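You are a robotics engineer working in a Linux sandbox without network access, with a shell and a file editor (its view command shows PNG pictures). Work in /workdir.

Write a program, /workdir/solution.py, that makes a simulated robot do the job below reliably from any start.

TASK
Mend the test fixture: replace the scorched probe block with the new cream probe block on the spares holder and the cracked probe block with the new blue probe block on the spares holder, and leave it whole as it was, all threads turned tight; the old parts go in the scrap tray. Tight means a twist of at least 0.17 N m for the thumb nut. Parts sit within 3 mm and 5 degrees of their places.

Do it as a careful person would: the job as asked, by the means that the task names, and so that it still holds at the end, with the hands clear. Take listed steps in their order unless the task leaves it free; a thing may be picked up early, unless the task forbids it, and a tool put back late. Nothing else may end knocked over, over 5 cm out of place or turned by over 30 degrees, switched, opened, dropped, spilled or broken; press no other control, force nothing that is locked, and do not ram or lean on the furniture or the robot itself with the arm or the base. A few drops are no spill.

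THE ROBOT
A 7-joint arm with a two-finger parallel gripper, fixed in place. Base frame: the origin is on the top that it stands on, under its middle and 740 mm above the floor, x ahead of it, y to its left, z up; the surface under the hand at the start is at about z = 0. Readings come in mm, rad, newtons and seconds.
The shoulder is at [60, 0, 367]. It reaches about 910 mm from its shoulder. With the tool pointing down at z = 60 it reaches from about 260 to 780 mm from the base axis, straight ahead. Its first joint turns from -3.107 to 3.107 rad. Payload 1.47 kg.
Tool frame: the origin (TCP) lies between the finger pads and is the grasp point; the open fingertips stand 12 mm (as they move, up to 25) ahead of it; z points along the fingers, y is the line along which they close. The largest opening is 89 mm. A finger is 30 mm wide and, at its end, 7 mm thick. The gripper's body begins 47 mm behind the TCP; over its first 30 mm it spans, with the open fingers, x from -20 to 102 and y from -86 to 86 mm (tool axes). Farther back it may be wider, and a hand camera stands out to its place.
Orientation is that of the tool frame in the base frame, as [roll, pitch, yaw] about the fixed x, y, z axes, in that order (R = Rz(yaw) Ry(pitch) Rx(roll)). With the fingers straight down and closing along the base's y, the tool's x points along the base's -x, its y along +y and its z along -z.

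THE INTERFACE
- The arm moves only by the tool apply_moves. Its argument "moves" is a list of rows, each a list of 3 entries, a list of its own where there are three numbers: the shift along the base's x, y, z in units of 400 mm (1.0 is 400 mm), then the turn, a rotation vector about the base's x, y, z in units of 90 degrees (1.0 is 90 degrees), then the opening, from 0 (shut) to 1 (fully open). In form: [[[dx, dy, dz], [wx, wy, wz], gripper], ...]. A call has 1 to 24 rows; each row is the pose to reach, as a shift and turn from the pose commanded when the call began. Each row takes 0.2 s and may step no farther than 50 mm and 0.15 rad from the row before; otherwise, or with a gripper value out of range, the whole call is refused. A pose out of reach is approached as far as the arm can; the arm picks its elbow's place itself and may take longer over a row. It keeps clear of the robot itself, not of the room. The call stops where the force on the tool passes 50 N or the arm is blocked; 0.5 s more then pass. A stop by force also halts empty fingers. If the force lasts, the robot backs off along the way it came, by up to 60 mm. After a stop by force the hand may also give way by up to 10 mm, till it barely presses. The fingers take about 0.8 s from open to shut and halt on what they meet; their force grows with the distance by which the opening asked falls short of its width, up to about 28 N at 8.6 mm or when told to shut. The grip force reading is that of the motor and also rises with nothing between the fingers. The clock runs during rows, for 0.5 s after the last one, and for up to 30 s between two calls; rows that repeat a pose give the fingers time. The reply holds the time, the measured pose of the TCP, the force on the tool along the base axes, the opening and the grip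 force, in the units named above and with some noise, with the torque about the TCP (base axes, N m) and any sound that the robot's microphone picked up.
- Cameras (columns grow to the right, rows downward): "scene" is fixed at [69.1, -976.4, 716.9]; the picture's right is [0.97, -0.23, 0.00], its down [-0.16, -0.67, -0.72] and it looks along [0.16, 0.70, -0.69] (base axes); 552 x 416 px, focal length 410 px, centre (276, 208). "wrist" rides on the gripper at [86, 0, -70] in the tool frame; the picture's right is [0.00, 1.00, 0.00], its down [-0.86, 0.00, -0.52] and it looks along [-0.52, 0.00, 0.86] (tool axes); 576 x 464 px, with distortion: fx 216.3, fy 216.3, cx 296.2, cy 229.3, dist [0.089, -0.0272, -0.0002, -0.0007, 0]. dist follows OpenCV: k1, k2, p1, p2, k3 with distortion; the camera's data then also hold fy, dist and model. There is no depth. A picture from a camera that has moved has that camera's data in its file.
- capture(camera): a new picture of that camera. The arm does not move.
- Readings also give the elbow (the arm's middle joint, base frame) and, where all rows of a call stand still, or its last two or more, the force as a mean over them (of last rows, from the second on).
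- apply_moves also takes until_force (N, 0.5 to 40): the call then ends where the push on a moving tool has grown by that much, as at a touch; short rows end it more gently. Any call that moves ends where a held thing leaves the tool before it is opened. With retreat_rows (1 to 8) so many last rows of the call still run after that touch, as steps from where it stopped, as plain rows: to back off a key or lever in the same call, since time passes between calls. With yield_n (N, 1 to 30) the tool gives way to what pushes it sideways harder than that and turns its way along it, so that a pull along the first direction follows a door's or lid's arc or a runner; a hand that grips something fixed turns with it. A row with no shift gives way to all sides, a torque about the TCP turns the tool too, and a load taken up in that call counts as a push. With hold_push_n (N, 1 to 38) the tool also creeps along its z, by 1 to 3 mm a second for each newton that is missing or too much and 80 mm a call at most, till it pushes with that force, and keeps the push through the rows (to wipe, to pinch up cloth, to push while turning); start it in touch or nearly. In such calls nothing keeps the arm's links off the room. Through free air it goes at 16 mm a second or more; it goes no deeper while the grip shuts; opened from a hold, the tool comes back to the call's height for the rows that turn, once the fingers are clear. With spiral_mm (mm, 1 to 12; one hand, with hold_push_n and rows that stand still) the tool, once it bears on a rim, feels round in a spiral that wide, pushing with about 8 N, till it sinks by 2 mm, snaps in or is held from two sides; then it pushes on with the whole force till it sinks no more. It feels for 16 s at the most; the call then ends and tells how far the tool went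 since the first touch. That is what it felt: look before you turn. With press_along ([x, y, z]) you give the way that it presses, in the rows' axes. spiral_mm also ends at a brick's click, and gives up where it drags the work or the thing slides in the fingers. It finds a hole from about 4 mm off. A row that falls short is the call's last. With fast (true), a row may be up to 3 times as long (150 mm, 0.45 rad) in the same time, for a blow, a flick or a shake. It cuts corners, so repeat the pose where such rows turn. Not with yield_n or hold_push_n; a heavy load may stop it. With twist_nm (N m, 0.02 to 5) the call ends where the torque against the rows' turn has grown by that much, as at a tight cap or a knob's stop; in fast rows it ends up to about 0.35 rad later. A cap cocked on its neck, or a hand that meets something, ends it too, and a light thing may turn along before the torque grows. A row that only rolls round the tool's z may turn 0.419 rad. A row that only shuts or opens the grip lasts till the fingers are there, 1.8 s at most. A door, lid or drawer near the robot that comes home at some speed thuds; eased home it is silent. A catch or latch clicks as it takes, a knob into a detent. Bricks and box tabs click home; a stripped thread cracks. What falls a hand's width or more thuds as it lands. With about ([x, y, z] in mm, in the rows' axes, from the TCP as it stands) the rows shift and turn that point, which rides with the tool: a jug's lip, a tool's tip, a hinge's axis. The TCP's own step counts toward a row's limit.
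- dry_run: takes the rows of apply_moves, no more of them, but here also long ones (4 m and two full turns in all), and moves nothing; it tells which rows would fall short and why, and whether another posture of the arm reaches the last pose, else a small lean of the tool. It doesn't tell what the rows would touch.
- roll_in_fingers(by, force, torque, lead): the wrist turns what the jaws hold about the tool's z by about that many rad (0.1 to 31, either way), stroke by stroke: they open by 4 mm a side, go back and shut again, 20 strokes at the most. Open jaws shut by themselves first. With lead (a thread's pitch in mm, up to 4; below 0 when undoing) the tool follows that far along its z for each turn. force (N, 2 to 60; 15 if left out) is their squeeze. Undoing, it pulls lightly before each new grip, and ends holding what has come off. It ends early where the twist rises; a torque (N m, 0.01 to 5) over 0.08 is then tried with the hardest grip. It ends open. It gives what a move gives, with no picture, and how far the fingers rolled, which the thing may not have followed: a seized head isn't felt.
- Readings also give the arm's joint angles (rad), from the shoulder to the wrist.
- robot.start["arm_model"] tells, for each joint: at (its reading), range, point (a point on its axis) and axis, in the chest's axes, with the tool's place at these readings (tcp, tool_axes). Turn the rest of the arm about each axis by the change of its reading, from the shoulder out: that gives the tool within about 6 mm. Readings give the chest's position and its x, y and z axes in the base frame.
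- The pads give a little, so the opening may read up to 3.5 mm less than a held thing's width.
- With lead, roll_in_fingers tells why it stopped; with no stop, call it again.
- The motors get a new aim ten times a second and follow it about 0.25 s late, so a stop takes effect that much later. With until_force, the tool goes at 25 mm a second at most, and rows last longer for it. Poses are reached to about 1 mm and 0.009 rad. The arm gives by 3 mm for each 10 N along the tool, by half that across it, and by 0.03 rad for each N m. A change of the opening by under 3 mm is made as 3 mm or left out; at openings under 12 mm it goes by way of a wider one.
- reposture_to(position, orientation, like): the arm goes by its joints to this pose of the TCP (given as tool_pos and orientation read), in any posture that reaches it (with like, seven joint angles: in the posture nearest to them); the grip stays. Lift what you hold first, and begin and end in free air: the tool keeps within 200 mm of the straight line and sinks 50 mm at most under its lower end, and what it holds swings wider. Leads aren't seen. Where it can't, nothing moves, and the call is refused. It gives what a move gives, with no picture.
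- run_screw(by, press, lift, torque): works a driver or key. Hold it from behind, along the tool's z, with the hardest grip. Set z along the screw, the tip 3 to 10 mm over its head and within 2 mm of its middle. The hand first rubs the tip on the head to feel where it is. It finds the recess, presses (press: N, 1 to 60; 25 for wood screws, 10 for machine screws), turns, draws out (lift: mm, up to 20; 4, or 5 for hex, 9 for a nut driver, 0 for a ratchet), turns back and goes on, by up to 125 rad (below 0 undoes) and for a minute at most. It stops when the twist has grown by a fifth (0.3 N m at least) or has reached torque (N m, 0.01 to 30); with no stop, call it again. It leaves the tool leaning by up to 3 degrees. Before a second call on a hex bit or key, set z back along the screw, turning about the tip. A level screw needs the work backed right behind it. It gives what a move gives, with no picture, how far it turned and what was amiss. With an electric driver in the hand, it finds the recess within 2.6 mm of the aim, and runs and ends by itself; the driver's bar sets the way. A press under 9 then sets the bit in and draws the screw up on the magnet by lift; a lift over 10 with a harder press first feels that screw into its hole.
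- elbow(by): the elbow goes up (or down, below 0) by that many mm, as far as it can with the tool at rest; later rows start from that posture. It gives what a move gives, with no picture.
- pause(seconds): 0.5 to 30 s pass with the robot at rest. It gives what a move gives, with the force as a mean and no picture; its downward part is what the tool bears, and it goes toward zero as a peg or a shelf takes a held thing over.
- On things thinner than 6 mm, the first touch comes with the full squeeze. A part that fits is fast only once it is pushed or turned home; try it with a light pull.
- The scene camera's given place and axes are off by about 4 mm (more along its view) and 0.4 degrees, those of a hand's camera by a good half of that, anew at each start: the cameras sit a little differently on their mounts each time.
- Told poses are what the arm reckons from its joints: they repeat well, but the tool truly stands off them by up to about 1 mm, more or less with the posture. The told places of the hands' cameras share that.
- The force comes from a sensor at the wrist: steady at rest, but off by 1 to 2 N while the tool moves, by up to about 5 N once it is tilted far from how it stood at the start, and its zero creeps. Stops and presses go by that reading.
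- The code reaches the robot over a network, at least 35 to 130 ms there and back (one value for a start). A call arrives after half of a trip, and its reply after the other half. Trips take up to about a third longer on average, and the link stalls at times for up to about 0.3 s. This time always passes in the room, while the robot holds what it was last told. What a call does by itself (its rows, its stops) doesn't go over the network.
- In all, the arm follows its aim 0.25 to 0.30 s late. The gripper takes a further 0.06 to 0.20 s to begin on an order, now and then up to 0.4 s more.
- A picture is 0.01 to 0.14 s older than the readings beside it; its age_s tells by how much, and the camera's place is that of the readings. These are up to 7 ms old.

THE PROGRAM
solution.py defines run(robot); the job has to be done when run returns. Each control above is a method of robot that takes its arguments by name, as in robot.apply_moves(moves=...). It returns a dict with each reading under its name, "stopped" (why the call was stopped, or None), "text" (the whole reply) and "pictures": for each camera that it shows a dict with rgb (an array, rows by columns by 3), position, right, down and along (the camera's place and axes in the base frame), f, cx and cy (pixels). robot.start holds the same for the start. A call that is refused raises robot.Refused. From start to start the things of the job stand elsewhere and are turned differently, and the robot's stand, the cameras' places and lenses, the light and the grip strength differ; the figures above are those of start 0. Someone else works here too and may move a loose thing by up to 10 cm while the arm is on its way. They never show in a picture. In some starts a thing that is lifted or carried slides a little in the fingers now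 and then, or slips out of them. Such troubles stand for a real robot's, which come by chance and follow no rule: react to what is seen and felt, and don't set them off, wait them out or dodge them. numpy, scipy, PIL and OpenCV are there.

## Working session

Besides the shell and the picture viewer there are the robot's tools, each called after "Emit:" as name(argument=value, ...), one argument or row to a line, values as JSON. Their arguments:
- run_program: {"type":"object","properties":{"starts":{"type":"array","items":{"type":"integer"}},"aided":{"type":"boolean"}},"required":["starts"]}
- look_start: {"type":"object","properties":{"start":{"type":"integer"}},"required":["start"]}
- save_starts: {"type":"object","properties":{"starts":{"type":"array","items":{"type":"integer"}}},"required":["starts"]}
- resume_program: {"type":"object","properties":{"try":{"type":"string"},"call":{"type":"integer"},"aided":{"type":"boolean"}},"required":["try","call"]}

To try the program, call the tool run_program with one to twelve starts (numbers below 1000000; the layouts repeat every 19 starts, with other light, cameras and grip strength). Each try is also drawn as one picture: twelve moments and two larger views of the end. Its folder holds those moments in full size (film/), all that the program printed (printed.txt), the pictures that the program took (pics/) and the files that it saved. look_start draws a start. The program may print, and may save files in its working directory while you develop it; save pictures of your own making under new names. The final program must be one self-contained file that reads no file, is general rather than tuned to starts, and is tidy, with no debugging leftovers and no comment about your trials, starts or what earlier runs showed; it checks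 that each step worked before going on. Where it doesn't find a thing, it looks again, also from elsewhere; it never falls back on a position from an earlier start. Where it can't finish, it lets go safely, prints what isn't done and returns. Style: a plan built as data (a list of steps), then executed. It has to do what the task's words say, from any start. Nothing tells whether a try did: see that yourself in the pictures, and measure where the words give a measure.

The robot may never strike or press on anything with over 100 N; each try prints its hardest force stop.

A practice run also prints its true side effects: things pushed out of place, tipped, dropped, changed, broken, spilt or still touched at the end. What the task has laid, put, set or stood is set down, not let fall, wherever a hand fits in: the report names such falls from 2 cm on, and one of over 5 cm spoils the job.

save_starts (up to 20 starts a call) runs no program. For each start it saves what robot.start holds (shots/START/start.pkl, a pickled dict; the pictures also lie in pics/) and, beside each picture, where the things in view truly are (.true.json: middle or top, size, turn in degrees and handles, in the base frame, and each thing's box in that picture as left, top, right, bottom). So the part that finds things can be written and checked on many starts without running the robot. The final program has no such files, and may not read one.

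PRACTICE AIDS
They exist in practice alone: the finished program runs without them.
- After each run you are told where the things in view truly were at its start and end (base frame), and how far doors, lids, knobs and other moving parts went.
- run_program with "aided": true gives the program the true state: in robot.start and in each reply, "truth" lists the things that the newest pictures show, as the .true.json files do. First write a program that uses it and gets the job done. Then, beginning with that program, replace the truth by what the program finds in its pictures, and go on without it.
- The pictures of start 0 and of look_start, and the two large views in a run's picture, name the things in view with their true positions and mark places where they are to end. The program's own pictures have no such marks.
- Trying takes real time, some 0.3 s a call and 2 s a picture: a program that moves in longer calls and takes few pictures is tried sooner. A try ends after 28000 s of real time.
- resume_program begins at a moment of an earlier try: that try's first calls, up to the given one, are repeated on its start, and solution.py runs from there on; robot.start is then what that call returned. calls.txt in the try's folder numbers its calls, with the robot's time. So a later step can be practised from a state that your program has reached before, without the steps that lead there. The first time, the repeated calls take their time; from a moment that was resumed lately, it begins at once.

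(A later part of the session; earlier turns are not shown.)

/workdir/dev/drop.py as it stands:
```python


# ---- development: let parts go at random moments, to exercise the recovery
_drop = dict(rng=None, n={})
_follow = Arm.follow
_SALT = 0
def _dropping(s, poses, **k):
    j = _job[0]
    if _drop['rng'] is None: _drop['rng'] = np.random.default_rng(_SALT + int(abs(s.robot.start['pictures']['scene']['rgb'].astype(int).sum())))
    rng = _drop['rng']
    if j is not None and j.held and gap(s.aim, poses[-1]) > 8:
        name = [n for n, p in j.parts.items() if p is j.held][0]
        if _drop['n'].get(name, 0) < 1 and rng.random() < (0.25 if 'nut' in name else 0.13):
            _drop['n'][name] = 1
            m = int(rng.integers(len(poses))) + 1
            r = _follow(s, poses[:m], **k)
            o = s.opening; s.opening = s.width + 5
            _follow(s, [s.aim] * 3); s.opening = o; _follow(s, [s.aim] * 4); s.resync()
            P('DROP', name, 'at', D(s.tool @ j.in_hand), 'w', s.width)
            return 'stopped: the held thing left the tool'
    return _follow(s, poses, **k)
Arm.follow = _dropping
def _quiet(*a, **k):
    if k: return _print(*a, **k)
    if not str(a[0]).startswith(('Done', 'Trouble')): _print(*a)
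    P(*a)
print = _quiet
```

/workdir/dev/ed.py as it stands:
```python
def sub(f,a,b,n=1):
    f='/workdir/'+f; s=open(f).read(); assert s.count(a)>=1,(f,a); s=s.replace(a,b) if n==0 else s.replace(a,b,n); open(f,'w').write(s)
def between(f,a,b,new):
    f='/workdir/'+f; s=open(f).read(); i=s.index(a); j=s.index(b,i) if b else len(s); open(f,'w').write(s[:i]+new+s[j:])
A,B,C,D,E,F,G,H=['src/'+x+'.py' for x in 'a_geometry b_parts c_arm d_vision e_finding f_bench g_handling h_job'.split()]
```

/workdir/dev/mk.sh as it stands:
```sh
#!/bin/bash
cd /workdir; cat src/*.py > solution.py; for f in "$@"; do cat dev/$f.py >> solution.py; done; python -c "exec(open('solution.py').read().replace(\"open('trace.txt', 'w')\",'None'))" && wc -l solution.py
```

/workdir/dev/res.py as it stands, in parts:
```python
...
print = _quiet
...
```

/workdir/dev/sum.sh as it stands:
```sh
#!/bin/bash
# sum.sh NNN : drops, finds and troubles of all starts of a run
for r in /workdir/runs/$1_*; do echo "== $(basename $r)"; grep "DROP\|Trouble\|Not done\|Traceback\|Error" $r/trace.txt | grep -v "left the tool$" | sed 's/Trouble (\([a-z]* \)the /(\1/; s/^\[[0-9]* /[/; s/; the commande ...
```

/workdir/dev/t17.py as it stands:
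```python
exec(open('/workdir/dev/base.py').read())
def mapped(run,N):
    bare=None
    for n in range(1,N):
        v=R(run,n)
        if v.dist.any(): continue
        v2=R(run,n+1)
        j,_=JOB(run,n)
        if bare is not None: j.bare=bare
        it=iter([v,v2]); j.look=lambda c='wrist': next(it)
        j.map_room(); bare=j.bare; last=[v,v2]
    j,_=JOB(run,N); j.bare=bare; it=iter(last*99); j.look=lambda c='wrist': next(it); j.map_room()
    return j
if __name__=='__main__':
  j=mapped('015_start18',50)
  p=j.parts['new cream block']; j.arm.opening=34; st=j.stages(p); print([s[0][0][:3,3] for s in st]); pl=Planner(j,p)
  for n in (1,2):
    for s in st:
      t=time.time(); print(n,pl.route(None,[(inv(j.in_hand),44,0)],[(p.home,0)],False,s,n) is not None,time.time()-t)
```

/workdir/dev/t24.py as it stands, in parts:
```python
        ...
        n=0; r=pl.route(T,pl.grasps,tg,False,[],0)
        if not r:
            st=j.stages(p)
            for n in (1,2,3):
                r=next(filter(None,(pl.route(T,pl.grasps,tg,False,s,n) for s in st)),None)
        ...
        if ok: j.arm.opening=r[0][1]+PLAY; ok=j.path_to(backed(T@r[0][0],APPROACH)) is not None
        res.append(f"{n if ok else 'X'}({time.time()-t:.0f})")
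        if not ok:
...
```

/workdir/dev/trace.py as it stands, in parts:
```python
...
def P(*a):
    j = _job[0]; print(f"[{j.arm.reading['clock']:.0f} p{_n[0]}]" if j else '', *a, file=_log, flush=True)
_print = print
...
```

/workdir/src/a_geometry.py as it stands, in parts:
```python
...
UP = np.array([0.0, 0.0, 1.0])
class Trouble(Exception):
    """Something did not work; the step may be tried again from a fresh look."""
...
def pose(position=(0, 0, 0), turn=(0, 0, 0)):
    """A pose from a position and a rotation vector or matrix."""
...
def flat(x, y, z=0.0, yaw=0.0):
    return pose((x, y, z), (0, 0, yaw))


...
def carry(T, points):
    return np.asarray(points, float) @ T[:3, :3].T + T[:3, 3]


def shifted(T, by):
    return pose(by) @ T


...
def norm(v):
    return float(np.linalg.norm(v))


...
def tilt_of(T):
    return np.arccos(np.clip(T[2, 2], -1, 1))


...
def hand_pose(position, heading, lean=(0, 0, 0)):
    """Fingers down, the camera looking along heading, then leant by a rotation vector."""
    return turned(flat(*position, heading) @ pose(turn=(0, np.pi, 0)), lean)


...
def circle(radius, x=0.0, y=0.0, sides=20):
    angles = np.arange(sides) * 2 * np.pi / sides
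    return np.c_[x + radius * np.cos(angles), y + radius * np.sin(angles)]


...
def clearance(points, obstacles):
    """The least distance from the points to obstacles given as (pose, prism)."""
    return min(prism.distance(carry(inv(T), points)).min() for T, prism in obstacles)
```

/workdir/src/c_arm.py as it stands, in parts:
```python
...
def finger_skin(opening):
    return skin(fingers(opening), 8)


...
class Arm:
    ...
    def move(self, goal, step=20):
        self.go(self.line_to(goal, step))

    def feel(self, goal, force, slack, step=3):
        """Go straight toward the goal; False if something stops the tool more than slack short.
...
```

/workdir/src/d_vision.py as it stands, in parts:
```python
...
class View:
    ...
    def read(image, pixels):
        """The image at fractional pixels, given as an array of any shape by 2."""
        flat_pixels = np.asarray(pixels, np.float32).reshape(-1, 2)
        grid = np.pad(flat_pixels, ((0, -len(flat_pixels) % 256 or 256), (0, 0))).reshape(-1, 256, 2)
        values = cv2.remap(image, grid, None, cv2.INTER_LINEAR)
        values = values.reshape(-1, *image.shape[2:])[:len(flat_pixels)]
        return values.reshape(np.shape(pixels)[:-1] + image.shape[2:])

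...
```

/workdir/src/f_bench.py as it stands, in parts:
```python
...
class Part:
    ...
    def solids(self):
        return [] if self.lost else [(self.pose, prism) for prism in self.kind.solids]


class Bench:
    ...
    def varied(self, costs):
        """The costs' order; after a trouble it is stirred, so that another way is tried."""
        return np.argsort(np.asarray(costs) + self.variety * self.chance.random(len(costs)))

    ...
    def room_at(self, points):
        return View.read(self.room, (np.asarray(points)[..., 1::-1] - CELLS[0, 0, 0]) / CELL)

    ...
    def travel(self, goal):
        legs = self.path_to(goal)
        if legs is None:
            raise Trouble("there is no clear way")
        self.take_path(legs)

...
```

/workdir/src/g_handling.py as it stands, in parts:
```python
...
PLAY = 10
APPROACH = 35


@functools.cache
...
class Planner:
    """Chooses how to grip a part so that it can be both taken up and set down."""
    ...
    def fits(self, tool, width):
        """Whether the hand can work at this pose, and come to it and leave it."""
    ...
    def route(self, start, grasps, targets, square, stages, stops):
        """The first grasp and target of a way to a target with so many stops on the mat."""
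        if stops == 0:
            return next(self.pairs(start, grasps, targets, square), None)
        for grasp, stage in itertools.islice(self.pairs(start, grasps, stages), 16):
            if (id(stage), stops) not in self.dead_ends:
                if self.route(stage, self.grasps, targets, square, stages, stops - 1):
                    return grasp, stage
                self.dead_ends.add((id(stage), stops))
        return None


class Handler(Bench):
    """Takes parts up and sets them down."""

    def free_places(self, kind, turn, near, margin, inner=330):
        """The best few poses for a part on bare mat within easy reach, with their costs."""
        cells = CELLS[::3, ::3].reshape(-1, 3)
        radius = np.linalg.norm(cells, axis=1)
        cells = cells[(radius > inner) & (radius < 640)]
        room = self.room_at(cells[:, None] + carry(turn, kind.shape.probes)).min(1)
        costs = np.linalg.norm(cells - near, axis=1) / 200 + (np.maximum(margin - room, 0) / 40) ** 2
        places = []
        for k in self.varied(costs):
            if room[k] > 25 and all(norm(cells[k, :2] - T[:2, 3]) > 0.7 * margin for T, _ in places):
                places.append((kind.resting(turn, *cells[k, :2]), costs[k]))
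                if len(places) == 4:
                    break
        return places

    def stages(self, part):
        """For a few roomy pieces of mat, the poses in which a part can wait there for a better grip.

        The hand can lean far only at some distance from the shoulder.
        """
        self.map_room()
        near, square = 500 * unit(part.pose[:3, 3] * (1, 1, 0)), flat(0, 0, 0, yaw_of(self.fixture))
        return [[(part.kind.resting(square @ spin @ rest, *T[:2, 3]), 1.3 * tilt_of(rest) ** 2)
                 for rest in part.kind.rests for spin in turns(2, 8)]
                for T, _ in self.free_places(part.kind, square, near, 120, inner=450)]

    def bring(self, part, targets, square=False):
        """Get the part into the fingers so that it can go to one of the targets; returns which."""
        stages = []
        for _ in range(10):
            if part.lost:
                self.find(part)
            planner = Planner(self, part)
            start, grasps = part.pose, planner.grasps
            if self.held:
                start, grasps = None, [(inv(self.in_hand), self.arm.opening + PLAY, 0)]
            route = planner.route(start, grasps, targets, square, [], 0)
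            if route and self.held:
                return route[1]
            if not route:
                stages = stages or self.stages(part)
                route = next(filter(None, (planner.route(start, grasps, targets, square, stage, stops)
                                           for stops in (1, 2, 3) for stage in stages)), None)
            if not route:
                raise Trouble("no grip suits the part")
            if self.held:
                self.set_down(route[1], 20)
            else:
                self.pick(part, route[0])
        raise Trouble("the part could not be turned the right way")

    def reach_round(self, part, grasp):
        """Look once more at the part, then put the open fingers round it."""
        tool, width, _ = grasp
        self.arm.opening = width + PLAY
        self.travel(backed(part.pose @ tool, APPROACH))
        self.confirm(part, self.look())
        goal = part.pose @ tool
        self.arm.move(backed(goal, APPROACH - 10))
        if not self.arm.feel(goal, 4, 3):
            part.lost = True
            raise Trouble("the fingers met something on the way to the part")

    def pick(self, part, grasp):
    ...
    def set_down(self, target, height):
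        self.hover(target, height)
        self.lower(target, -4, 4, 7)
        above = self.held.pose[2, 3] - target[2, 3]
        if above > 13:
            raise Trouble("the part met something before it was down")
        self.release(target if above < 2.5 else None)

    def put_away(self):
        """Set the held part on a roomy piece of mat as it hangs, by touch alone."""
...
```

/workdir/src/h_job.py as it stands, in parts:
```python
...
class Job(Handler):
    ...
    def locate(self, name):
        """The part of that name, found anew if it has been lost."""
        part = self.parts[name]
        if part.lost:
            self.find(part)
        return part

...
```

```bash
cd /workdir; cat > /tmp/e.py <<'EOF'
exec(open('/workdir/dev/ed.py').read())
sub(G,"APPROACH = 35\n","APPROACH = 35\nNUDGE = 35\n")
sub(G,"""            if not route:
                raise Trouble("no grip suits the part")
            if self.held:
                self.set_down(route[1], 20)
            else:
                self.pick(part, route[0])
""","""            if route and self.held:
                self.set_down(route[1], 20)
            elif route:
                self.pick(part, route[0])
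            elif self.held:
                self.put_away()
            else:
                self.nudge(part, planner)
                stages = []
""")
sub(G,"""class Handler(Bench):""",'''class Handler(Bench):''')
sub(G,"""        return None


class Handler""",'''        return None

    def push(self):
        """Where the shut fingers begin and end a push that takes the part into the open, or None."""
        part, bench = self.part, self.bench
        body, middle, things = carry(part.pose, part.kind.skin), part.pose[:3, 3], bench.things(part)

        def cramp(shift):
            return (max(0, 30 - clearance(body + shift, things)) / 10
                    + max(0, 330 - norm((middle + shift)[:2])) / 30)

        pushes, costs = [], []
        leans = [np.zeros(3), *np.c_[circle(0.45, sides=8), np.zeros(8)], *np.c_[circle(0.8, sides=8), np.zeros(8)]]
        for angle in np.arange(16) * np.pi / 8:
            way, across = flat(0, 0, 0, angle)[:3, :2].T
            gain = cramp(0) - cramp(NUDGE * way)
            if gain > 0.3 and cramp(NUDGE * way / 3) < cramp(0) + 0.1:
                for side, quarter, lean in itertools.product((0, -10, 10), range(4), leans):
                    pushes.append((hand_pose(middle + side * across, angle + quarter * np.pi / 2, lean), way))
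                    costs.append(2 * norm(lean) + abs(side) / 30 - gain + (bench.room_at(middle + 80 * way) == 0))
        for tool, way in (pushes[k] for k in bench.varied(costs)):
            tips = carry(tool, finger_skin(0))
            lowest = tips[tips[:, 2] < tips[:, 2].min() + 5].mean(0)
            tool = shifted(tool, (*(tool[:2, 3] - lowest[:2]), body[:, 2].min() + 3 - tips[:, 2].min()))
            while clearance(carry(tool, finger_skin(0)), part.solids()) < 3:
                tool = shifted(tool, -3 * way)
            end = shifted(tool, (NUDGE + 3) * way)
            if self.fits(tool, 0) and self.fits(end, 0):
                return tool, end
        return None


class Handler''')
sub(G,"""    def reach_round(self""",'''    def nudge(self, part, planner):
        """Push a part that no grip suits a little way into the open."""
        push = planner.push()
        if not push:
            raise Trouble("no grip suits the part")
        self.arm.opening = 0
        self.travel(shifted(push[0], APPROACH * UP))
        part.lost = True
        if self.arm.feel(push[0], 4, 3):
            self.arm.feel(push[1], 5, 3)
        self.arm.move(shifted(self.arm.aim, APPROACH * UP), step=8)

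    def reach_round(self''')
sub('dev/t24.py',"        res.append(","        if not r:\n            t=time.time(); q=pl.push(); print('   push', q and (q[1][:3,3]-q[0][:3,3], np.degrees(np.pi-tilt_of(q[0])).round()), round(time.time()-t,1))\n        res.append(")
EOF
python /tmp/e.py;  (timeout 560 python dev/t24.py 0 8 > /tmp/mc0.txt 2>&1 &  timeout 560 python dev/t24.py 1 8 > /tmp/mc1.txt 2>&1; wait); cat /tmp/mc0.txt /tmp/mc1.txt | grep "push\|fail\|Error" | sed 's/np.float64//; s/array//; s/base \[[^]]*\]//; s/   */ /g' | cut -c1-130; grep -v "push\|fail" /tmp/mc0.txt | head -4
```

```text
 push (([ 14.54, -35.11, 0. ]), (26.0)) 2.3
 fail 022_start28 route r 242 fix [-229.34 -210.2 22. ] tilt 90 yaxis [-0. -0. -1.] cl 0 [22. 44. 22.]
 push None 0.0
 fail 022_start28 route r 603 fix [16.81 72.27 11. ] tilt 0 yaxis [-0.95 0.3 0. ] cl -1 [272. 112. 34.]
 push None 4.4
 fail 023_start22 route r 244 fix [-245.33 -123.04 22. ] tilt 90 yaxis [ 0. -0. 1.] cl 3 [290. 352. 102.]
 push (([-14.54, 35.11, 0. ]), (26.0)) 3.2
 fail 023_start29 route r 545 fix [-82.41 183.71 11. ] tilt 90 yaxis [ 0.07 -1. 0. ] cl 3 [424. 197. 268.]
 push (([ -0., -38., 0.]), (26.0)) 1.3
 fail 023_start32 route r 209 fix [-351.17 -56.82 11. ] tilt 90 yaxis [-0.24 0.97 -0. ] cl 44 [290. 352. 102.]
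 push (([14.54, 35.11, 0. ]), (26.0)) 1.9
 fail 023_start35 route r 210 fix [-269.61 -152.58 11. ] tilt 90 yaxis [1. 0.04 0. ] cl 18 [290. 352. 102.]
 push (([ 35.11, -14.54, 0. ]), (0.0)) 0.5
 fail 023_start35 route r 616 fix [ 36.87 117.33 11. ] tilt 90 yaxis [0.28 0.96 0. ] cl 1 [424. 197. 268.]
 push None 4.2
 fail 018_start1 route r 243 fix [-264.19 134.21 11. ] tilt 0 yaxis [ 0.41 -0.91 0. ] cl 5 [290. 352. 102.]
 push (([ 35.11, -14.54, 0. ]), (0.0)) 2.1
 fail 022_start21 route r 494 fix [-3.82 84.92 11. ] tilt 90 yaxis [-0.33 -0.94 0. ] cl 5 [272. 112. 34.]
 push (([ 35.11, -14.54, 0. ]), (26.0)) 3.6
 fail 022_start25 route r 496 fix [-73.67 80.98 11. ] tilt 90 yaxis [-0.44 -0.9 0. ] cl 0 [272. 112. 34.]
 push (([-35.11, 14.54, 0. ]), (46.0)) 3.9
 fail 022_start25 route r 590 fix [ -3.67 166.32 22. ] tilt 90 yaxis [ 0. -0. 1.] cl 9 [424. 197. 268.]
 push (([-14.54, -35.11, 0. ]), (0.0)) 0.1
 fail 022_start31 route r 369 fix [-111.05 -80.27 11. ] tilt 90 yaxis [-0.58 -0.82 -0. ] cl 0 [272. 112. 34.]
 push (([-14.54, 35.11, 0. ]), (26.0)) 3.8
 fail 023_start21 route r 232 fix [-198.71 -102.02 11. ] tilt 0 yaxis [ 0.77 -0.64 0. ] cl 5 [22. 44. 22.]
 push None 4.6
 fail 023_start24 route r 239 fix [-362.95 -70.4 11. ] tilt 0 yaxis [ 0.94 -0.33 0. ] cl 0 [290. 352. 102.]
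 push None 4.4
 fail 023_start30 route r 348 fix [-166.13 190.87 11. ] tilt 0 yaxis [-0.9 -0.43 -0. ] cl 0 [424. 197. 268.]
 push None 4.3
 fail 023_start30 route r 223 fix [-278.11 60.5 22. ] tilt 90 yaxis [ 0. -0. -1.] cl 19 [290. 352. 102.]
018_start0 0(2) 1(6) 1(6) 0(0) 0(0) 0(0) 1(4) 0(1)
018_start18 0(0) 0(0) 0(0) 0(0) 1(1) 0(0) 0(0) 0(0)
022_start23 0(0) 1(3) 0(2) 1(1) 1(3) 1(2) 0(0) 0(0)
022_start28 0(0) X(2) 0(0) 0(1) X(0) 0(1) 1(2) 0(0)
```

```bash
cd /workdir; cat > /tmp/e.py <<'EOF'
exec(open('/workdir/dev/ed.py').read())
between(G,"    def push(self):","class Handler",'''    def cramp(self, shift):
        """How hard the part would be to get at after a shift: near other things, or near the robot."""
        T = shifted(self.part.pose, shift)
        room = clearance(carry(T, self.part.kind.skin), self.bench.things(self.part))
        return max(0, 30 - room) / 10 + max(0, 330 - norm(T[:2, 3])) / 30

    def push(self):
        """Where the shut fingers begin and end a push that eases the part's cramp, or None."""
        part, bench, now = self.part, self.bench, self.cramp(np.zeros(3))
        middle, pushes, costs = part.pose[:3, 3], [], []
        leans = [(0, 0, 0)] + [(*lean, 0) for size in (0.45, 0.8) for lean in circle(size, sides=8)]
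        for angle, length in itertools.product(np.arange(16) * np.pi / 8, (35, 15)):
            way, across = flat(0, 0, 0, angle)[:3, :2].T
            gain = now - self.cramp(length * way)
            if now > 0 and gain > 0.3 - bench.variety / 2 and self.cramp(length * way / 3) < now + 0.1:
                for side, quarter, lean in itertools.product((0, -10, 10), range(4), leans):
                    pushes.append((hand_pose(middle + side * across, angle + quarter * np.pi / 2, lean), way, length))
                    costs.append(2 * norm(lean) + abs(side) / 30 - gain + (bench.room_at(middle + 80 * way) == 0))
        for tool, way, length in (pushes[k] for k in bench.varied(costs)):
            tips = carry(tool, finger_skin(0))
            tips = tips[tips[:, 2] < tips[:, 2].min() + 5]
            tool = shifted(tool, (*(tool[:3, 3] - tips.mean(0))[:2], part.kind.lowest(part.pose) + 3 - tips[:, 2].min()))
            while clearance(carry(tool, finger_skin(0)), part.solids()) < 3:
                tool = shifted(tool, -3 * way)
            end = shifted(tool, (length + 3) * way)
            if self.fits(tool, 0) and self.fits(end, 0):
                return tool, end
        return None


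''')
sub(G,"NUDGE = 35\n","")
EOF
python /tmp/e.py; cat > dev/nud.py <<'EOF'


def _nud(self, name):
    for k in range(2):
        p = self.locate(name); pl = Planner(self, p); P('NUDGE', name, D(p.pose), 'cramp', round(pl.cramp(np.zeros(3)), 2))
        if pl.cramp(np.zeros(3)) < 0.4: return
        self.nudge(p, pl)
    p = self.locate(name); P('NUDGE', name, D(p.pose), 'cramp', round(Planner(self, p).cramp(np.zeros(3)), 2))
PLAN = PLAN[:4] + [("nudge", _nud, "new cream block"), ("nudge", _nud, "new blue block")]
ATTEMPTS = 4
def _quiet(*a, **k):
    if k: return _print(*a, **k)
    if not str(a[0]).startswith(('Done', 'Trouble')): _print(*a)
    P(*a)
print = _quiet
EOF
dev/mk.sh trace nud
```

```text
1863 solution.py
```

Emit:
run_program(
  starts=[62,67,59],
  aided=true,
)

```text
start 62: the program ran to its end; ended at 125 s after 62 calls; force stops 0; side effects: none; picture: runs/034_start62/film.png
truly, at the start (base frame, mm): cream probe block middle [424.0, 14.0, 51.0], turned -45.0 degrees; cream probe block middle [367.0, 212.0, 17.0], turned -121.0 degrees; blue probe block middle [497.0, 48.0, 17.0], turned -161.0 degrees; blue probe block middle [509.0, -71.0, 51.0], turned -45.0 degrees; guide plate middle [467.0, -28.0, 60.0], turned -45.0 degrees; thumb nut middle [387.0, 51.0, 72.0], turned -45.0 degrees; thumb nut middle [546.0, -107.0, 72.0], turned -45.0 degrees; scorched probe block middle [453.0, -14.0, 51.0], turned -45.0 degrees; cracked probe block middle [481.0, -42.0, 51.0], turned -45.0 degrees; scrap top [658.0, -219.0, 4.0], turned -45.0 degrees; spares holder middle [279.0, 159.0, 6.0], turned -45.0 degrees; leaflet middle [759.0, 72.0, 133.0], turned -27.0 degrees; scrap tray middle [658.0, -219.0, 18.0], turned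 -45.0 degrees
truly, at the end (base frame, mm): cream probe block middle [424.0, 14.0, 51.0], turned -45.0 degrees; cream probe block middle [367.0, 212.0, 17.0], turned -121.0 degrees; blue probe block middle [497.0, 48.0, 17.0], turned -161.0 degrees; blue probe block middle [509.0, -71.0, 51.0], turned -45.0 degrees; guide plate middle [467.0, -28.0, 60.0], turned -45.0 degrees; thumb nut middle [387.0, 51.0, 72.0], turned -45.0 degrees; thumb nut middle [546.0, -107.0, 72.0], turned -45.0 degrees; scorched probe block middle [453.0, -14.0, 51.0], turned -45.0 degrees; cracked probe block middle [481.0, -42.0, 51.0], turned -45.0 degrees; scrap top [658.0, -219.0, 4.0], turned -45.0 degrees; spares holder middle [279.0, 159.0, 6.0], turned -45.0 degrees; leaflet middle [759.0, 72.0, 133.0], turned -27.0 degrees; scrap tray middle [658.0, -219.0, 18.0], turned -45.0 degrees
Not done: nudge
clock 125.4 pictures 18

start 67: the program ran to its end; ended at 172 s after 83 calls; force stops 0; side effects: none; picture: runs/034_start67/film.png
truly, at the start (base frame, mm): cream probe block middle [260.0, -340.0, 51.0], turned -90.0 degrees; cream probe block middle [337.0, -421.0, 17.0], turned -21.0 degrees; blue probe block middle [389.0, -244.0, 17.0], turned 43.0 degrees; blue probe block middle [260.0, -460.0, 51.0], turned -90.0 degrees; guide plate middle [260.0, -400.0, 60.0], turned -90.0 degrees; thumb nut middle [260.0, -288.0, 72.0], turned -90.0 degrees; thumb nut middle [260.0, -512.0, 72.0], turned -90.0 degrees; scorched probe block middle [260.0, -380.0, 51.0], turned -90.0 degrees; cracked probe block middle [260.0, -420.0, 51.0], turned -90.0 degrees; scrap top [260.0, -670.0, 4.0], turned -90.0 degrees; scrap tray middle [260.0, -670.0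, 18.0], turned -90.0 degrees; spares holder middle [260.0, -135.0, 6.0], turned -90.0 degrees
truly, at the end (base frame, mm): cream probe block middle [260.0, -340.0, 51.0], turned -90.0 degrees; cream probe block middle [339.0, -446.0, 17.0], turned -15.0 degrees; blue probe block middle [389.0, -244.0, 17.0], turned 43.0 degrees; blue probe block middle [260.0, -460.0, 51.0], turned -90.0 degrees; guide plate middle [260.0, -400.0, 60.0], turned -90.0 degrees; thumb nut middle [260.0, -288.0, 72.0], turned -90.0 degrees; thumb nut middle [260.0, -512.0, 72.0], turned -90.0 degrees; scorched probe block middle [260.0, -380.0, 51.0], turned -90.0 degrees; cracked probe block middle [260.0, -420.0, 51.0], turned -90.0 degrees; scrap top [260.0, -670.0, 4.0], turned -90.0 degrees; leaflet middle [556.0, -415.0, 133.0], turned -94.0 degrees; scrap tray middle [260.0, -670.0, 18.0], turned -90.0 degrees; spares holder middle [260.0, -135.0, 6.0], turned -90.0 degrees
The fixture is mended.
clock 172.2 pictures 21

start 59: the program ran to its end; ended at 291 s after 142 calls; force stops 0; side effects: none; picture: runs/034_start59/film.png
truly, at the start (base frame, mm): cream probe block middle [389.0, 50.0, 51.0], turned -45.0 degrees; cream probe block middle [269.0, 156.0, 19.0], turned 1.0 degrees; blue probe block middle [190.0, 34.0, 23.0], turned -34.0 degrees; blue probe block middle [474.0, -35.0, 51.0], turned -45.0 degrees; guide plate middle [431.0, 7.0, 60.0], turned -45.0 degrees; thumb nut middle [352.0, 86.0, 72.0], turned -45.0 degrees; thumb nut middle [511.0, -72.0, 72.0], turned -45.0 degrees; scorched probe block middle [417.0, 21.0, 51.0], turned -45.0 degrees; cracked probe block middle [445.0, -7.0, 51.0], turned -45.0 degrees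; scrap top [622.0, -184.0, 4.0], turned -45.0 degrees; spares holder middle [221.0, 100.0, 6.0], turned -74.0 degrees; leaflet middle [715.0, 139.0, 133.0], turned -43.0 degrees
truly, at the end (base frame, mm): cream probe block middle [389.0, 50.0, 51.0], turned -45.0 degrees; cream probe block middle [293.0, 167.0, 17.0], turned -5.0 degrees; blue probe block middle [207.0, 171.0, 25.0], turned -29.0 degrees; blue probe block middle [474.0, -35.0, 51.0], turned -45.0 degrees; guide plate middle [431.0, 7.0, 60.0], turned -45.0 degrees; thumb nut middle [352.0, 86.0, 72.0], turned -45.0 degrees; thumb nut middle [511.0, -72.0, 72.0], turned -45.0 degrees; scorched probe block middle [417.0, 21.0, 51.0], turned -45.0 degrees; cracked probe block middle [445.0, -7.0, 51.0], turned -45.0 degrees; scrap top [622.0, -184.0, 4.0], turned -45.0 degrees; spares holder middle [242.0, 173.0, 6.0], turned -96.0 degrees
The fixture is mended.
clock 290.7 pictures 29
```

```bash
cd /workdir; grep -h "NUDGE\|Trouble\|feel False" runs/034_*/trace.txt | cut -c1-140
```

```text
[76 p17] NUDGE new cream block [-221.3  -12.4   14.3] yaw 45.3 tilt 24.0 cramp 0.73
[92 p17] feel False short [-0.1 -0.   9.2] F [0.3, 0.4, 1.2] M [-0.02, 0.07, 0.0] stopped in row 2: the force on the tool changed by 
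[109 p19] NUDGE new cream block [-221.4  -12.4   14.1] yaw 45.8 tilt 22.7 cramp 0.73
[124 p19] feel False short [-0.2 -0.8  9.1] F [0.4, -0.6, 2.3] M [0.0, 0.1, 0.0] stopped in row 2: the force on the tool changed by 
[138 p21] NUDGE new cream block [-221.4  -12.2   14.3] yaw 45.8 tilt 22.2 cramp 0.72
[138 p21] NUDGE new blue block [-188.2 -151.    17.6] yaw 11.0 tilt 18.5 cramp 4.72
[172 p23] NUDGE new blue block [-214.6 -124.    20.6] yaw 30.2 tilt 14.0 cramp 4.17
[193 p23] Trouble (nudge): a move did not arrive: it ended elsewhere
[200 p23] Trouble (nudge): a move did not arrive: it ended elsewhere
[205 p23] Trouble (nudge): a move did not arrive: it ended elsewhere
[228 p25] NUDGE new blue block [-238.8  -99.    19.2] yaw 31.3 tilt 1.8 cramp 3.67
[253 p27] NUDGE new blue block [-251.4  -69.2   19.4] yaw 24.1 tilt 0.8 cramp 3.1
[291 p29] NUDGE new blue block [-273.8  -43.2   19.1] yaw 15.7 tilt 1.5 cramp 2.84
[88 p17] NUDGE new cream block [-240.3   99.2   11. ] yaw -76.6 tilt 0.0 cramp 0.0
[88 p17] NUDGE new blue block [-33.2  74.7  11.4] yaw -115.2 tilt 7.5 cramp 3.14
[88 p17] Trouble (nudge): no grip suits the part
[100 p17] NUDGE new blue block [-33.2  74.7  11.4] yaw -115.2 tilt 7.5 cramp 3.14
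[100 p17] Trouble (nudge): no grip suits the part
[108 p17] NUDGE new blue block [-33.2  74.7  11.4] yaw -115.2 tilt 7.5 cramp 3.14
[108 p17] Trouble (nudge): no grip suits the part
[116 p17] NUDGE new blue block [-33.2  74.7  11.4] yaw -115.2 tilt 7.5 cramp 3.14
[116 p17] Trouble (nudge): no grip suits the part
[75 p17] NUDGE new cream block [20.4 77.2 11. ] yaw 68.8 tilt 0.0 cramp 2.7
[75 p17] Trouble (nudge): no grip suits the part
[86 p17] NUDGE new cream block [20.4 77.2 11. ] yaw 68.8 tilt 0.0 cramp 2.7
[86 p17] Trouble (nudge): no grip suits the part
[96 p17] NUDGE new cream block [20.4 77.2 11. ] yaw 68.8 tilt 0.0 cramp 2.7
[96 p17] Trouble (nudge): no grip suits the part
[107 p17] NUDGE new cream block [20.4 77.2 11. ] yaw 68.8 tilt 0.0 cramp 2.7
[142 p19] NUDGE new cream block [32.9 77.8 11. ] yaw 71.2 tilt 0.0 cramp 2.57
[172 p21] NUDGE new cream block [45.7 79.1 11. ] yaw 75.6 tilt 0.0 cramp 2.3
[172 p21] NUDGE new blue block [-156.7  129.7   11. ] yaw 132.8 tilt 0.0 cramp 0.0
```

```bash
cd /workdir; sed -i "s/rng.random() < (0.25 if 'nut' in name else 0.13)/rng.random() < (0.3 if 'nut' in name else 0.22) * (1 if len(poses) > 4 and not k else 0.25)/" dev/drop.py; dev/mk.sh trace drop
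```

```text
1875 solution.py
```

Emit:
run_program(
  starts=[60,61,63,64,65,66,68,69],
  aided=true,
)

```text
start 60: the program ran to its end; ended at 1397 s after 544 calls; force stops 0; side effects: none; picture: runs/035_start60/film.png
truly, at the start (base frame, mm): cream probe block middle [340.0, 310.0, 51.0], turned 0.0 degrees; cream probe block middle [340.0, 409.0, 17.0], turned 15.0 degrees; blue probe block middle [37.0, 352.0, 17.0], turned 6.0 degrees; blue probe block middle [460.0, 310.0, 51.0], turned 0.0 degrees; guide plate middle [400.0, 310.0, 60.0], turned 0.0 degrees; thumb nut middle [288.0, 310.0, 72.0], turned 0.0 degrees; thumb nut middle [512.0, 310.0, 72.0], turned 0.0 degrees; scorched probe block middle [380.0, 310.0, 51.0], turned 0.0 degrees; cracked probe block middle [420.0, 310.0, 51.0], turned 0.0 degrees; scrap top [670.0, 310.0, 4.0], turned 0.0 degrees; spares holder middle [135.0, 310.0, 6.0], turned 0.0 degrees
truly, at the end (base frame, mm): cream probe block middle [340.0, 310.0, 51.0], turned 0.0 degrees; cream probe block middle [380.0, 310.0, 51.0], turned 0.0 degrees; blue probe block middle [420.0, 310.0, 51.0], turned -1.0 degrees; blue probe block middle [460.0, 310.0, 51.0], turned 1.0 degrees; guide plate middle [401.0, 310.0, 60.0], turned 0.0 degrees; thumb nut middle [288.0, 310.0, 72.0], turned -19.0 degrees; thumb nut middle [512.0, 310.0, 72.0], turned 77.0 degrees; scorched probe block middle [697.0, 311.0, 21.0], turned -1.0 degrees; cracked probe block middle [651.0, 310.0, 15.0], turned 177.0 degrees; scrap top [670.0, 310.0, 4.0], turned 0.0 degrees; scrap tray middle [670.0, 310.0, 18.0], turned 0.0 degrees; leaflet middle [510.0, 589.0, 133.0], turned -8.0 degrees; spares holder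 middle [135.0, 310.0, 6.0], turned 0.0 degrees
The fixture is mended.
clock 1397.2 pictures 109

start 61: the program ran to its end; ended at 1481 s after 565 calls; force stops 0; side effects: none; picture: runs/035_start61/film.png
truly, at the start (base frame, mm): cream probe block middle [190.0, 440.0, 51.0], turned 90.0 degrees; cream probe block middle [76.0, 286.0, 17.0], turned 172.0 degrees; blue probe block middle [316.0, 218.0, 21.0], turned 72.0 degrees; blue probe block middle [190.0, 560.0, 51.0], turned 90.0 degrees; guide plate middle [190.0, 500.0, 60.0], turned 90.0 degrees; thumb nut middle [190.0, 388.0, 72.0], turned 90.0 degrees; thumb nut middle [190.0, 612.0, 72.0], turned 90.0 degrees; scorched probe block middle [190.0, 480.0, 51.0], turned 90.0 degrees; cracked probe block middle [190.0, 520.0, 51.0], turned 90.0 degrees; scrap top [190.0, 770.0, 4.0], turned 90.0 degrees; spares holder middle [253.0, 257.0, 6.0], turned 91.0 degrees
truly, at the end (base frame, mm): cream probe block middle [190.0, 440.0, 51.0], turned 90.0 degrees; cream probe block middle [190.0, 480.0, 51.0], turned 90.0 degrees; blue probe block middle [190.0, 520.0, 51.0], turned 90.0 degrees; blue probe block middle [190.0, 560.0, 51.0], turned 90.0 degrees; guide plate middle [190.0, 501.0, 60.0], turned 90.0 degrees; thumb nut middle [190.0, 388.0, 72.0], turned -145.0 degrees; thumb nut middle [190.0, 612.0, 72.0], turned -160.0 degrees; scorched probe block middle [192.0, 741.0, 21.0], turned 92.0 degrees; cracked probe block middle [191.0, 779.0, 15.0], turned -43.0 degrees; scrap top [190.0, 770.0, 4.0], turned 90.0 degrees; spares holder middle [253.0, 257.0, 6.0], turned 91.0 degrees; scrap tray middle [190.0, 770.0, 18.0], turned 90.0 degrees; leaflet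 middle [-86.0, 567.0, 133.0], turned 72.0 degrees
The fixture is mended.
clock 1480.8 pictures 118

start 63: the program ran to its end; ended at 1465 s after 555 calls; force stops 0; side effects: none; picture: runs/035_start63/film.png
truly, at the start (base frame, mm): cream probe block middle [389.0, -304.0, 51.0], turned -45.0 degrees; cream probe block middle [488.0, -259.0, 17.0], turned -65.0 degrees; blue probe block middle [102.0, -212.0, 17.0], turned 55.0 degrees; blue probe block middle [474.0, -389.0, 51.0], turned -45.0 degrees; guide plate middle [431.0, -346.0, 60.0], turned -45.0 degrees; thumb nut middle [352.0, -267.0, 72.0], turned -45.0 degrees; thumb nut middle [511.0, -426.0, 72.0], turned -45.0 degrees; scorched probe block middle [417.0, -332.0, 51.0], turned -45.0 degrees; cracked probe block middle [446.0, -361.0, 51.0], turned -45.0 degrees; scrap top [622.0, -537.0, 4.0], turned -45.0 degrees; leaflet middle [553.0, -77.0, 133.0], turned -41.0 degrees
truly, at the end (base frame, mm): cream probe block middle [389.0, -304.0, 51.0], turned -45.0 degrees; cream probe block middle [417.0, -332.0, 51.0], turned -45.0 degrees; blue probe block middle [446.0, -361.0, 51.0], turned -45.0 degrees; blue probe block middle [474.0, -389.0, 51.0], turned -45.0 degrees; guide plate middle [432.0, -346.0, 60.0], turned -45.0 degrees; thumb nut middle [352.0, -267.0, 72.0], turned -52.0 degrees; thumb nut middle [511.0, -426.0, 72.0], turned -23.0 degrees; scorched probe block middle [606.0, -522.0, 21.0], turned -47.0 degrees; cracked probe block middle [641.0, -555.0, 21.0], turned -45.0 degrees; scrap top [622.0, -537.0, 4.0], turned -45.0 degrees; scrap tray middle [622.0, -537.0, 18.0], turned -45.0 degrees; spares holder middle [244.0, -159.0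, 6.0], turned -45.0 degrees; leaflet middle [553.0, -77.0, 133.0], turned -41.0 degrees
The fixture is mended.
clock 1465.1 pictures 112

start 64: the program ran to its end; ended at 1263 s after 432 calls; force stops 0; side effects: none; picture: runs/035_start64/film.png
truly, at the start (base frame, mm): cream probe block middle [369.0, 539.0, 17.0], turned 23.0 degrees; blue probe block middle [287.0, 167.0, 17.0], turned -41.0 degrees; blue probe block middle [190.0, 560.0, 51.0], turned 90.0 degrees; guide plate middle [190.0, 500.0, 60.0], turned 90.0 degrees; thumb nut middle [190.0, 388.0, 72.0], turned 90.0 degrees; thumb nut middle [190.0, 612.0, 72.0], turned 90.0 degrees; scorched probe block middle [190.0, 480.0, 51.0], turned 90.0 degrees; cracked probe block middle [190.0, 520.0, 51.0], turned 90.0 degrees; scrap top [190.0, 770.0, 4.0], turned 90.0 degrees; spares holder middle [190.0, 235.0, 6.0], turned 90.0 degrees
truly, at the end (base frame, mm): cream probe block middle [190.0, 440.0, 51.0], turned 90.0 degrees; cream probe block middle [190.0, 480.0, 51.0], turned 91.0 degrees; blue probe block middle [190.0, 520.0, 51.0], turned 90.0 degrees; blue probe block middle [190.0, 560.0, 51.0], turned 90.0 degrees; guide plate middle [190.0, 500.0, 60.0], turned 90.0 degrees; thumb nut middle [190.0, 388.0, 72.0], turned 47.0 degrees; thumb nut middle [190.0, 612.0, 72.0], turned 77.0 degrees; scorched probe block middle [190.0, 746.0, 21.0], turned 90.0 degrees; cracked probe block middle [189.0, 796.0, 21.0], turned 90.0 degrees; scrap top [190.0, 770.0, 4.0], turned 90.0 degrees; spares holder middle [190.0, 235.0, 6.0], turned 90.0 degrees; leaflet middle [-62.0, 441.0, 133.0], turned 105.0 degrees; scrap tray middle [190.0, 770.0, 18.0],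 turned 90.0 degrees
The fixture is mended.
clock 1262.4 pictures 88

start 65: the program ran to its end; ended at 1276 s after 443 calls; force stops 0; side effects: none; picture: runs/035_start65/film.png
truly, at the start (base frame, mm): cream probe block middle [248.0, -375.0, 51.0], turned -45.0 degrees; cream probe block middle [225.0, -216.0, 17.0], turned -164.0 degrees; blue probe block middle [13.0, -328.0, 17.0], turned 8.0 degrees; blue probe block middle [332.0, -460.0, 51.0], turned -45.0 degrees; guide plate middle [290.0, -417.0, 60.0], turned -45.0 degrees; thumb nut middle [211.0, -338.0, 72.0], turned -45.0 degrees; thumb nut middle [369.0, -496.0, 72.0], turned -45.0 degrees; scorched probe block middle [276.0, -403.0, 51.0], turned -45.0 degrees; cracked probe block middle [304.0, -431.0, 51.0], turned -45.0 degrees; scrap top [481.0, -608.0, 4.0], turned -45.0 degrees; spares holder middle [103.0, -230.0, 6.0], turned -45.0 degrees
truly, at the end (base frame, mm): cream probe block middle [248.0, -375.0, 51.0], turned -45.0 degrees; cream probe block middle [276.0, -403.0, 51.0], turned -45.0 degrees; blue probe block middle [304.0, -432.0, 51.0], turned -45.0 degrees; blue probe block middle [332.0, -460.0, 51.0], turned -45.0 degrees; guide plate middle [291.0, -418.0, 60.0], turned -45.0 degrees; thumb nut middle [211.0, -338.0, 72.0], turned -110.0 degrees; thumb nut middle [369.0, -496.0, 72.0], turned 14.0 degrees; scorched probe block middle [453.0, -582.0, 21.0], turned -46.0 degrees; cracked probe block middle [500.0, -625.0, 21.0], turned -45.0 degrees; scrap top [481.0, -608.0, 4.0], turned -45.0 degrees; spares holder middle [103.0, -230.0, 6.0], turned -45.0 degrees; scrap tray middle [481.0, -608.0, 18.0], turned -45.0 degrees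; leaflet middle [517.0, -234.0, 133.0], turned -37.0 degrees
The fixture is mended.
clock 1276.3 pictures 88

start 66: the program ran to its end; ended at 1328 s after 469 calls; force stops 0; side effects: none; picture: runs/035_start66/film.png
truly, at the start (base frame, mm): cream probe block middle [495.0, -56.0, 51.0], turned -45.0 degrees; cream probe block middle [215.0, 55.0, 17.0], turned 3.0 degrees; blue probe block middle [252.0, -80.0, 17.0], turned 65.0 degrees; blue probe block middle [580.0, -141.0, 51.0], turned -45.0 degrees; guide plate middle [537.0, -99.0, 60.0], turned -45.0 degrees; thumb nut middle [458.0, -20.0, 72.0], turned -45.0 degrees; thumb nut middle [617.0, -178.0, 72.0], turned -45.0 degrees; scorched probe block middle [523.0, -85.0, 51.0], turned -45.0 degrees; cracked probe block middle [552.0, -113.0, 51.0], turned -45.0 degrees; scrap top [728.0, -290.0, 4.0], turned -45.0 degrees
truly, at the end (base frame, mm): cream probe block middle [495.0, -56.0, 51.0], turned -45.0 degrees; cream probe block middle [523.0, -85.0, 51.0], turned -45.0 degrees; blue probe block middle [552.0, -113.0, 51.0], turned -45.0 degrees; blue probe block middle [580.0, -141.0, 51.0], turned -45.0 degrees; guide plate middle [538.0, -99.0, 60.0], turned -45.0 degrees; thumb nut middle [458.0, -20.0, 72.0], turned -72.0 degrees; thumb nut middle [617.0, -178.0, 72.0], turned -77.0 degrees; scorched probe block middle [712.0, -272.0, 21.0], turned -44.0 degrees; cracked probe block middle [749.0, -308.0, 21.0], turned -46.0 degrees; scrap top [728.0, -290.0, 4.0], turned -45.0 degrees; leaflet middle [740.0, -18.0, 133.0], turned -40.0 degrees; spares holder middle [350.0, 88.0, 6.0], turned -45.0 degrees; scrap tray middle [728.0, -290.0, 18.0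], turned -45.0 degrees
The fixture is mended.
clock 1328.3 pictures 94

start 68: the program ran to its end; ended at 609 s after 235 calls; force stops 0; side effects: none; picture: runs/035_start68/film.png
truly, at the start (base frame, mm): cream probe block middle [375.0, 248.0, 51.0], turned 45.0 degrees; cream probe block middle [403.0, 25.0, 17.0], turned -107.0 degrees; blue probe block middle [332.0, 93.0, 17.0], turned -51.0 degrees; blue probe block middle [459.0, 333.0, 51.0], turned 45.0 degrees; guide plate middle [417.0, 290.0, 60.0], turned 45.0 degrees; thumb nut middle [338.0, 211.0, 72.0], turned 45.0 degrees; thumb nut middle [496.0, 369.0, 72.0], turned 45.0 degrees; scorched probe block middle [403.0, 276.0, 51.0], turned 45.0 degrees; cracked probe block middle [431.0, 304.0, 51.0], turned 45.0 degrees; scrap top [608.0, 481.0, 4.0], turned 45.0 degrees; leaflet middle [327.0, 491.0, 133.0], turned 34.0 degrees; scrap tray middle [608.0, 481.0, 18.0], turned 45.0 degrees; spares holder middle [230.0, 103.0, 6.0], turned 45.0 degrees
truly, at the end (base frame, mm): cream probe block middle [375.0, 248.0, 51.0], turned 45.0 degrees; cream probe block middle [403.0, 25.0, 17.0], turned -107.0 degrees; blue probe block middle [332.0, 93.0, 17.0], turned -51.0 degrees; blue probe block middle [459.0, 333.0, 51.0], turned 45.0 degrees; guide plate middle [483.0, 230.0, 4.0], turned 46.0 degrees; thumb nut middle [435.0, 119.0, 8.0], turned 42.0 degrees; thumb nut middle [571.0, 256.0, 8.0], turned 29.0 degrees; scorched probe block middle [403.0, 276.0, 51.0], turned 45.0 degrees; cracked probe block middle [431.0, 304.0, 51.0], turned 45.0 degrees; scrap top [608.0, 481.0, 4.0], turned 45.0 degrees; leaflet middle [327.0, 491.0, 133.0], turned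 34.0 degrees; spares holder middle [230.0, 103.0, 6.0], turned 45.0 degrees; scrap tray middle [608.0, 481.0, 18.0], turned 45.0 degrees
Not done: lay the guide plate aside; tell the damaged blocks from the sound ones; put the scorched block in the scrap tray; fit the new cream block; put the cracked block in the scrap tray; fit the new blue block; check that all blocks sit in their pockets; put the guide plate back; screw the first thumb nut tight; screw the second thumb nut tight; check that the scorched block lies in the tray; check that the cracked block lies in the tray; take the hand away
clock 608.9 pictures 84

start 69: the program ran to its end; ended at 1368 s after 478 calls; force stops 0; side effects: none; picture: runs/035_start69/film.png
truly, at the start (base frame, mm): cream probe block middle [310.0, -340.0, 51.0], turned -90.0 degrees; cream probe block middle [205.0, -176.0, 17.0], turned 172.0 degrees; blue probe block middle [420.0, -221.0, 17.0], turned -17.0 degrees; blue probe block middle [310.0, -460.0, 51.0], turned -90.0 degrees; guide plate middle [310.0, -400.0, 60.0], turned -90.0 degrees; thumb nut middle [310.0, -288.0, 72.0], turned -90.0 degrees; thumb nut middle [310.0, -512.0, 72.0], turned -90.0 degrees; scorched probe block middle [310.0, -380.0, 51.0], turned -90.0 degrees; cracked probe block middle [310.0, -420.0, 51.0], turned -90.0 degrees; scrap top [310.0, -670.0, 4.0], turned -90.0 degrees; spares holder middle [310.0, -135.0, 6.0], turned -90.0 degrees; leaflet middle [640.0, -453.0, 133.0], turned -93.0 degrees
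truly, at the end (base frame, mm): cream probe block middle [310.0, -340.0, 51.0], turned -90.0 degrees; cream probe block middle [310.0, -380.0, 51.0], turned -90.0 degrees; blue probe block middle [310.0, -420.0, 51.0], turned -90.0 degrees; blue probe block middle [310.0, -460.0, 51.0], turned -90.0 degrees; guide plate middle [310.0, -401.0, 60.0], turned -90.0 degrees; thumb nut middle [310.0, -288.0, 72.0], turned -48.0 degrees; thumb nut middle [310.0, -512.0, 72.0], turned -119.0 degrees; scorched probe block middle [310.0, -647.0, 21.0], turned -91.0 degrees; cracked probe block middle [311.0, -697.0, 21.0], turned -90.0 degrees; scrap top [310.0, -670.0, 4.0], turned -90.0 degrees; scrap tray middle [310.0, -670.0, 18.0], turned -90.0 degrees; spares holder middle [310.0, -135.0, 6.0], turned -90.0 degrees
The fixture is mended.
clock 1368.2 pictures 98
```

```bash
cd /workdir; dev/sum.sh 035 | grep -v "left the fingers"
```

```text
== 035_start60
[p27] DROP second nut at [112.8  -8.3 109. ] yaw 112.3 tilt 0.4 w 13.7
[p39] DROP plate at [  79.2 -144.3   18.1] yaw -0.0 tilt 0.1 w 39.5
[p52] DROP new cream block at [-59.3  99.4  36.8] yaw 15.3 tilt 0.0 w 33.9
[p63] DROP cracked block at [ 19.6  -0.1 103.1] yaw -0.6 tilt 2.1 w 33.9
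[p74] DROP new blue block at [-363.6   43.3   15.1] yaw 5.7 tilt 0.0 w 44.5
== 035_start61
[p21] DROP first nut at [-112.3    0.1  111.2] yaw 36.4 tilt 0.1 w 13.4
[p33] DROP second nut at [ 95.9 -43.4  96.2] yaw -31.6 tilt 0.1 w 13.4
[p46] DROP plate at [  -5.5 -214.6   15.4] yaw 0.2 tilt 0.3 w 39.7
[p60] DROP new cream block at [-212.8  114.3  104. ] yaw 82.3 tilt 1.4 w 12.2
[p62] (fit new cream block): a move did not arrive: it ended elsewhere
[p76] DROP cracked block at [295.8  -1.2  55. ] yaw -0.1 tilt 0.3 w 33.9
[p85] DROP new blue block at [ 19.9   0.2 102.5] yaw 0.1 tilt 0.2 w 33.9
== 035_start63
[p46] (fit new cream block): the part is not where it was expected
[p70] DROP plate at [-0.1 -0.1 80.5] yaw -0.3 tilt 0.3 w 39.5
[p73] DROP first nut at [-114.9 -134.4   28.3] yaw -0.6 tilt 0.0 w 14.4
[p81] DROP second nut at [  88.1 -124.3   69.3] yaw 31.3 tilt 0.1 w 14.4
== 035_start64
[p60] (fit new blue block): a move did not arrive: stopped in row 8: the held thing left the tool
[p71] DROP plate at [-0.2  0.4 95.8] yaw 0.2 tilt 0.3 w 39.5
== 035_start65
[p18] DROP first nut at [-111.9    1.2   92.2] yaw 153.5 tilt 0.2 w 13.6
[p27] DROP second nut at [112.2  -0.4  94.7] yaw 161.7 tilt 0.1 w 13.6
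== 035_start66
[p32] DROP second nut at [ 114.5 -105.5   74.2] yaw 58.5 tilt 0.4 w 13.6
[p38] DROP plate at [  38.4 -204.4   95.3] yaw -0.0 tilt 0.2 w 39.7
[p52] DROP new cream block at [-19.9  -0.8 102.6] yaw 0.2 tilt 0.0 w 33.9
[p73] (put guide plate back): the part is not where it was expected
== 035_start68
[p33] DROP plate at [ 15.8 -80.9  96.3] yaw -0.1 tilt 0.1 w 39.7
11 [p39] (lay guide plate aside): no grip suits the part
[p84] Not done: lay the guide plate aside; tell the damaged blocks from the sound ones; put the scorched block in the scrap t
== 035_start69
[p21] DROP first nut at [-110.  -101.2   75.7] yaw 119.6 tilt 0.1 w 13.5
[p80] (screw first thumb nut tight): a move did not arrive: stopped in row 1: the held thing left the tool
```

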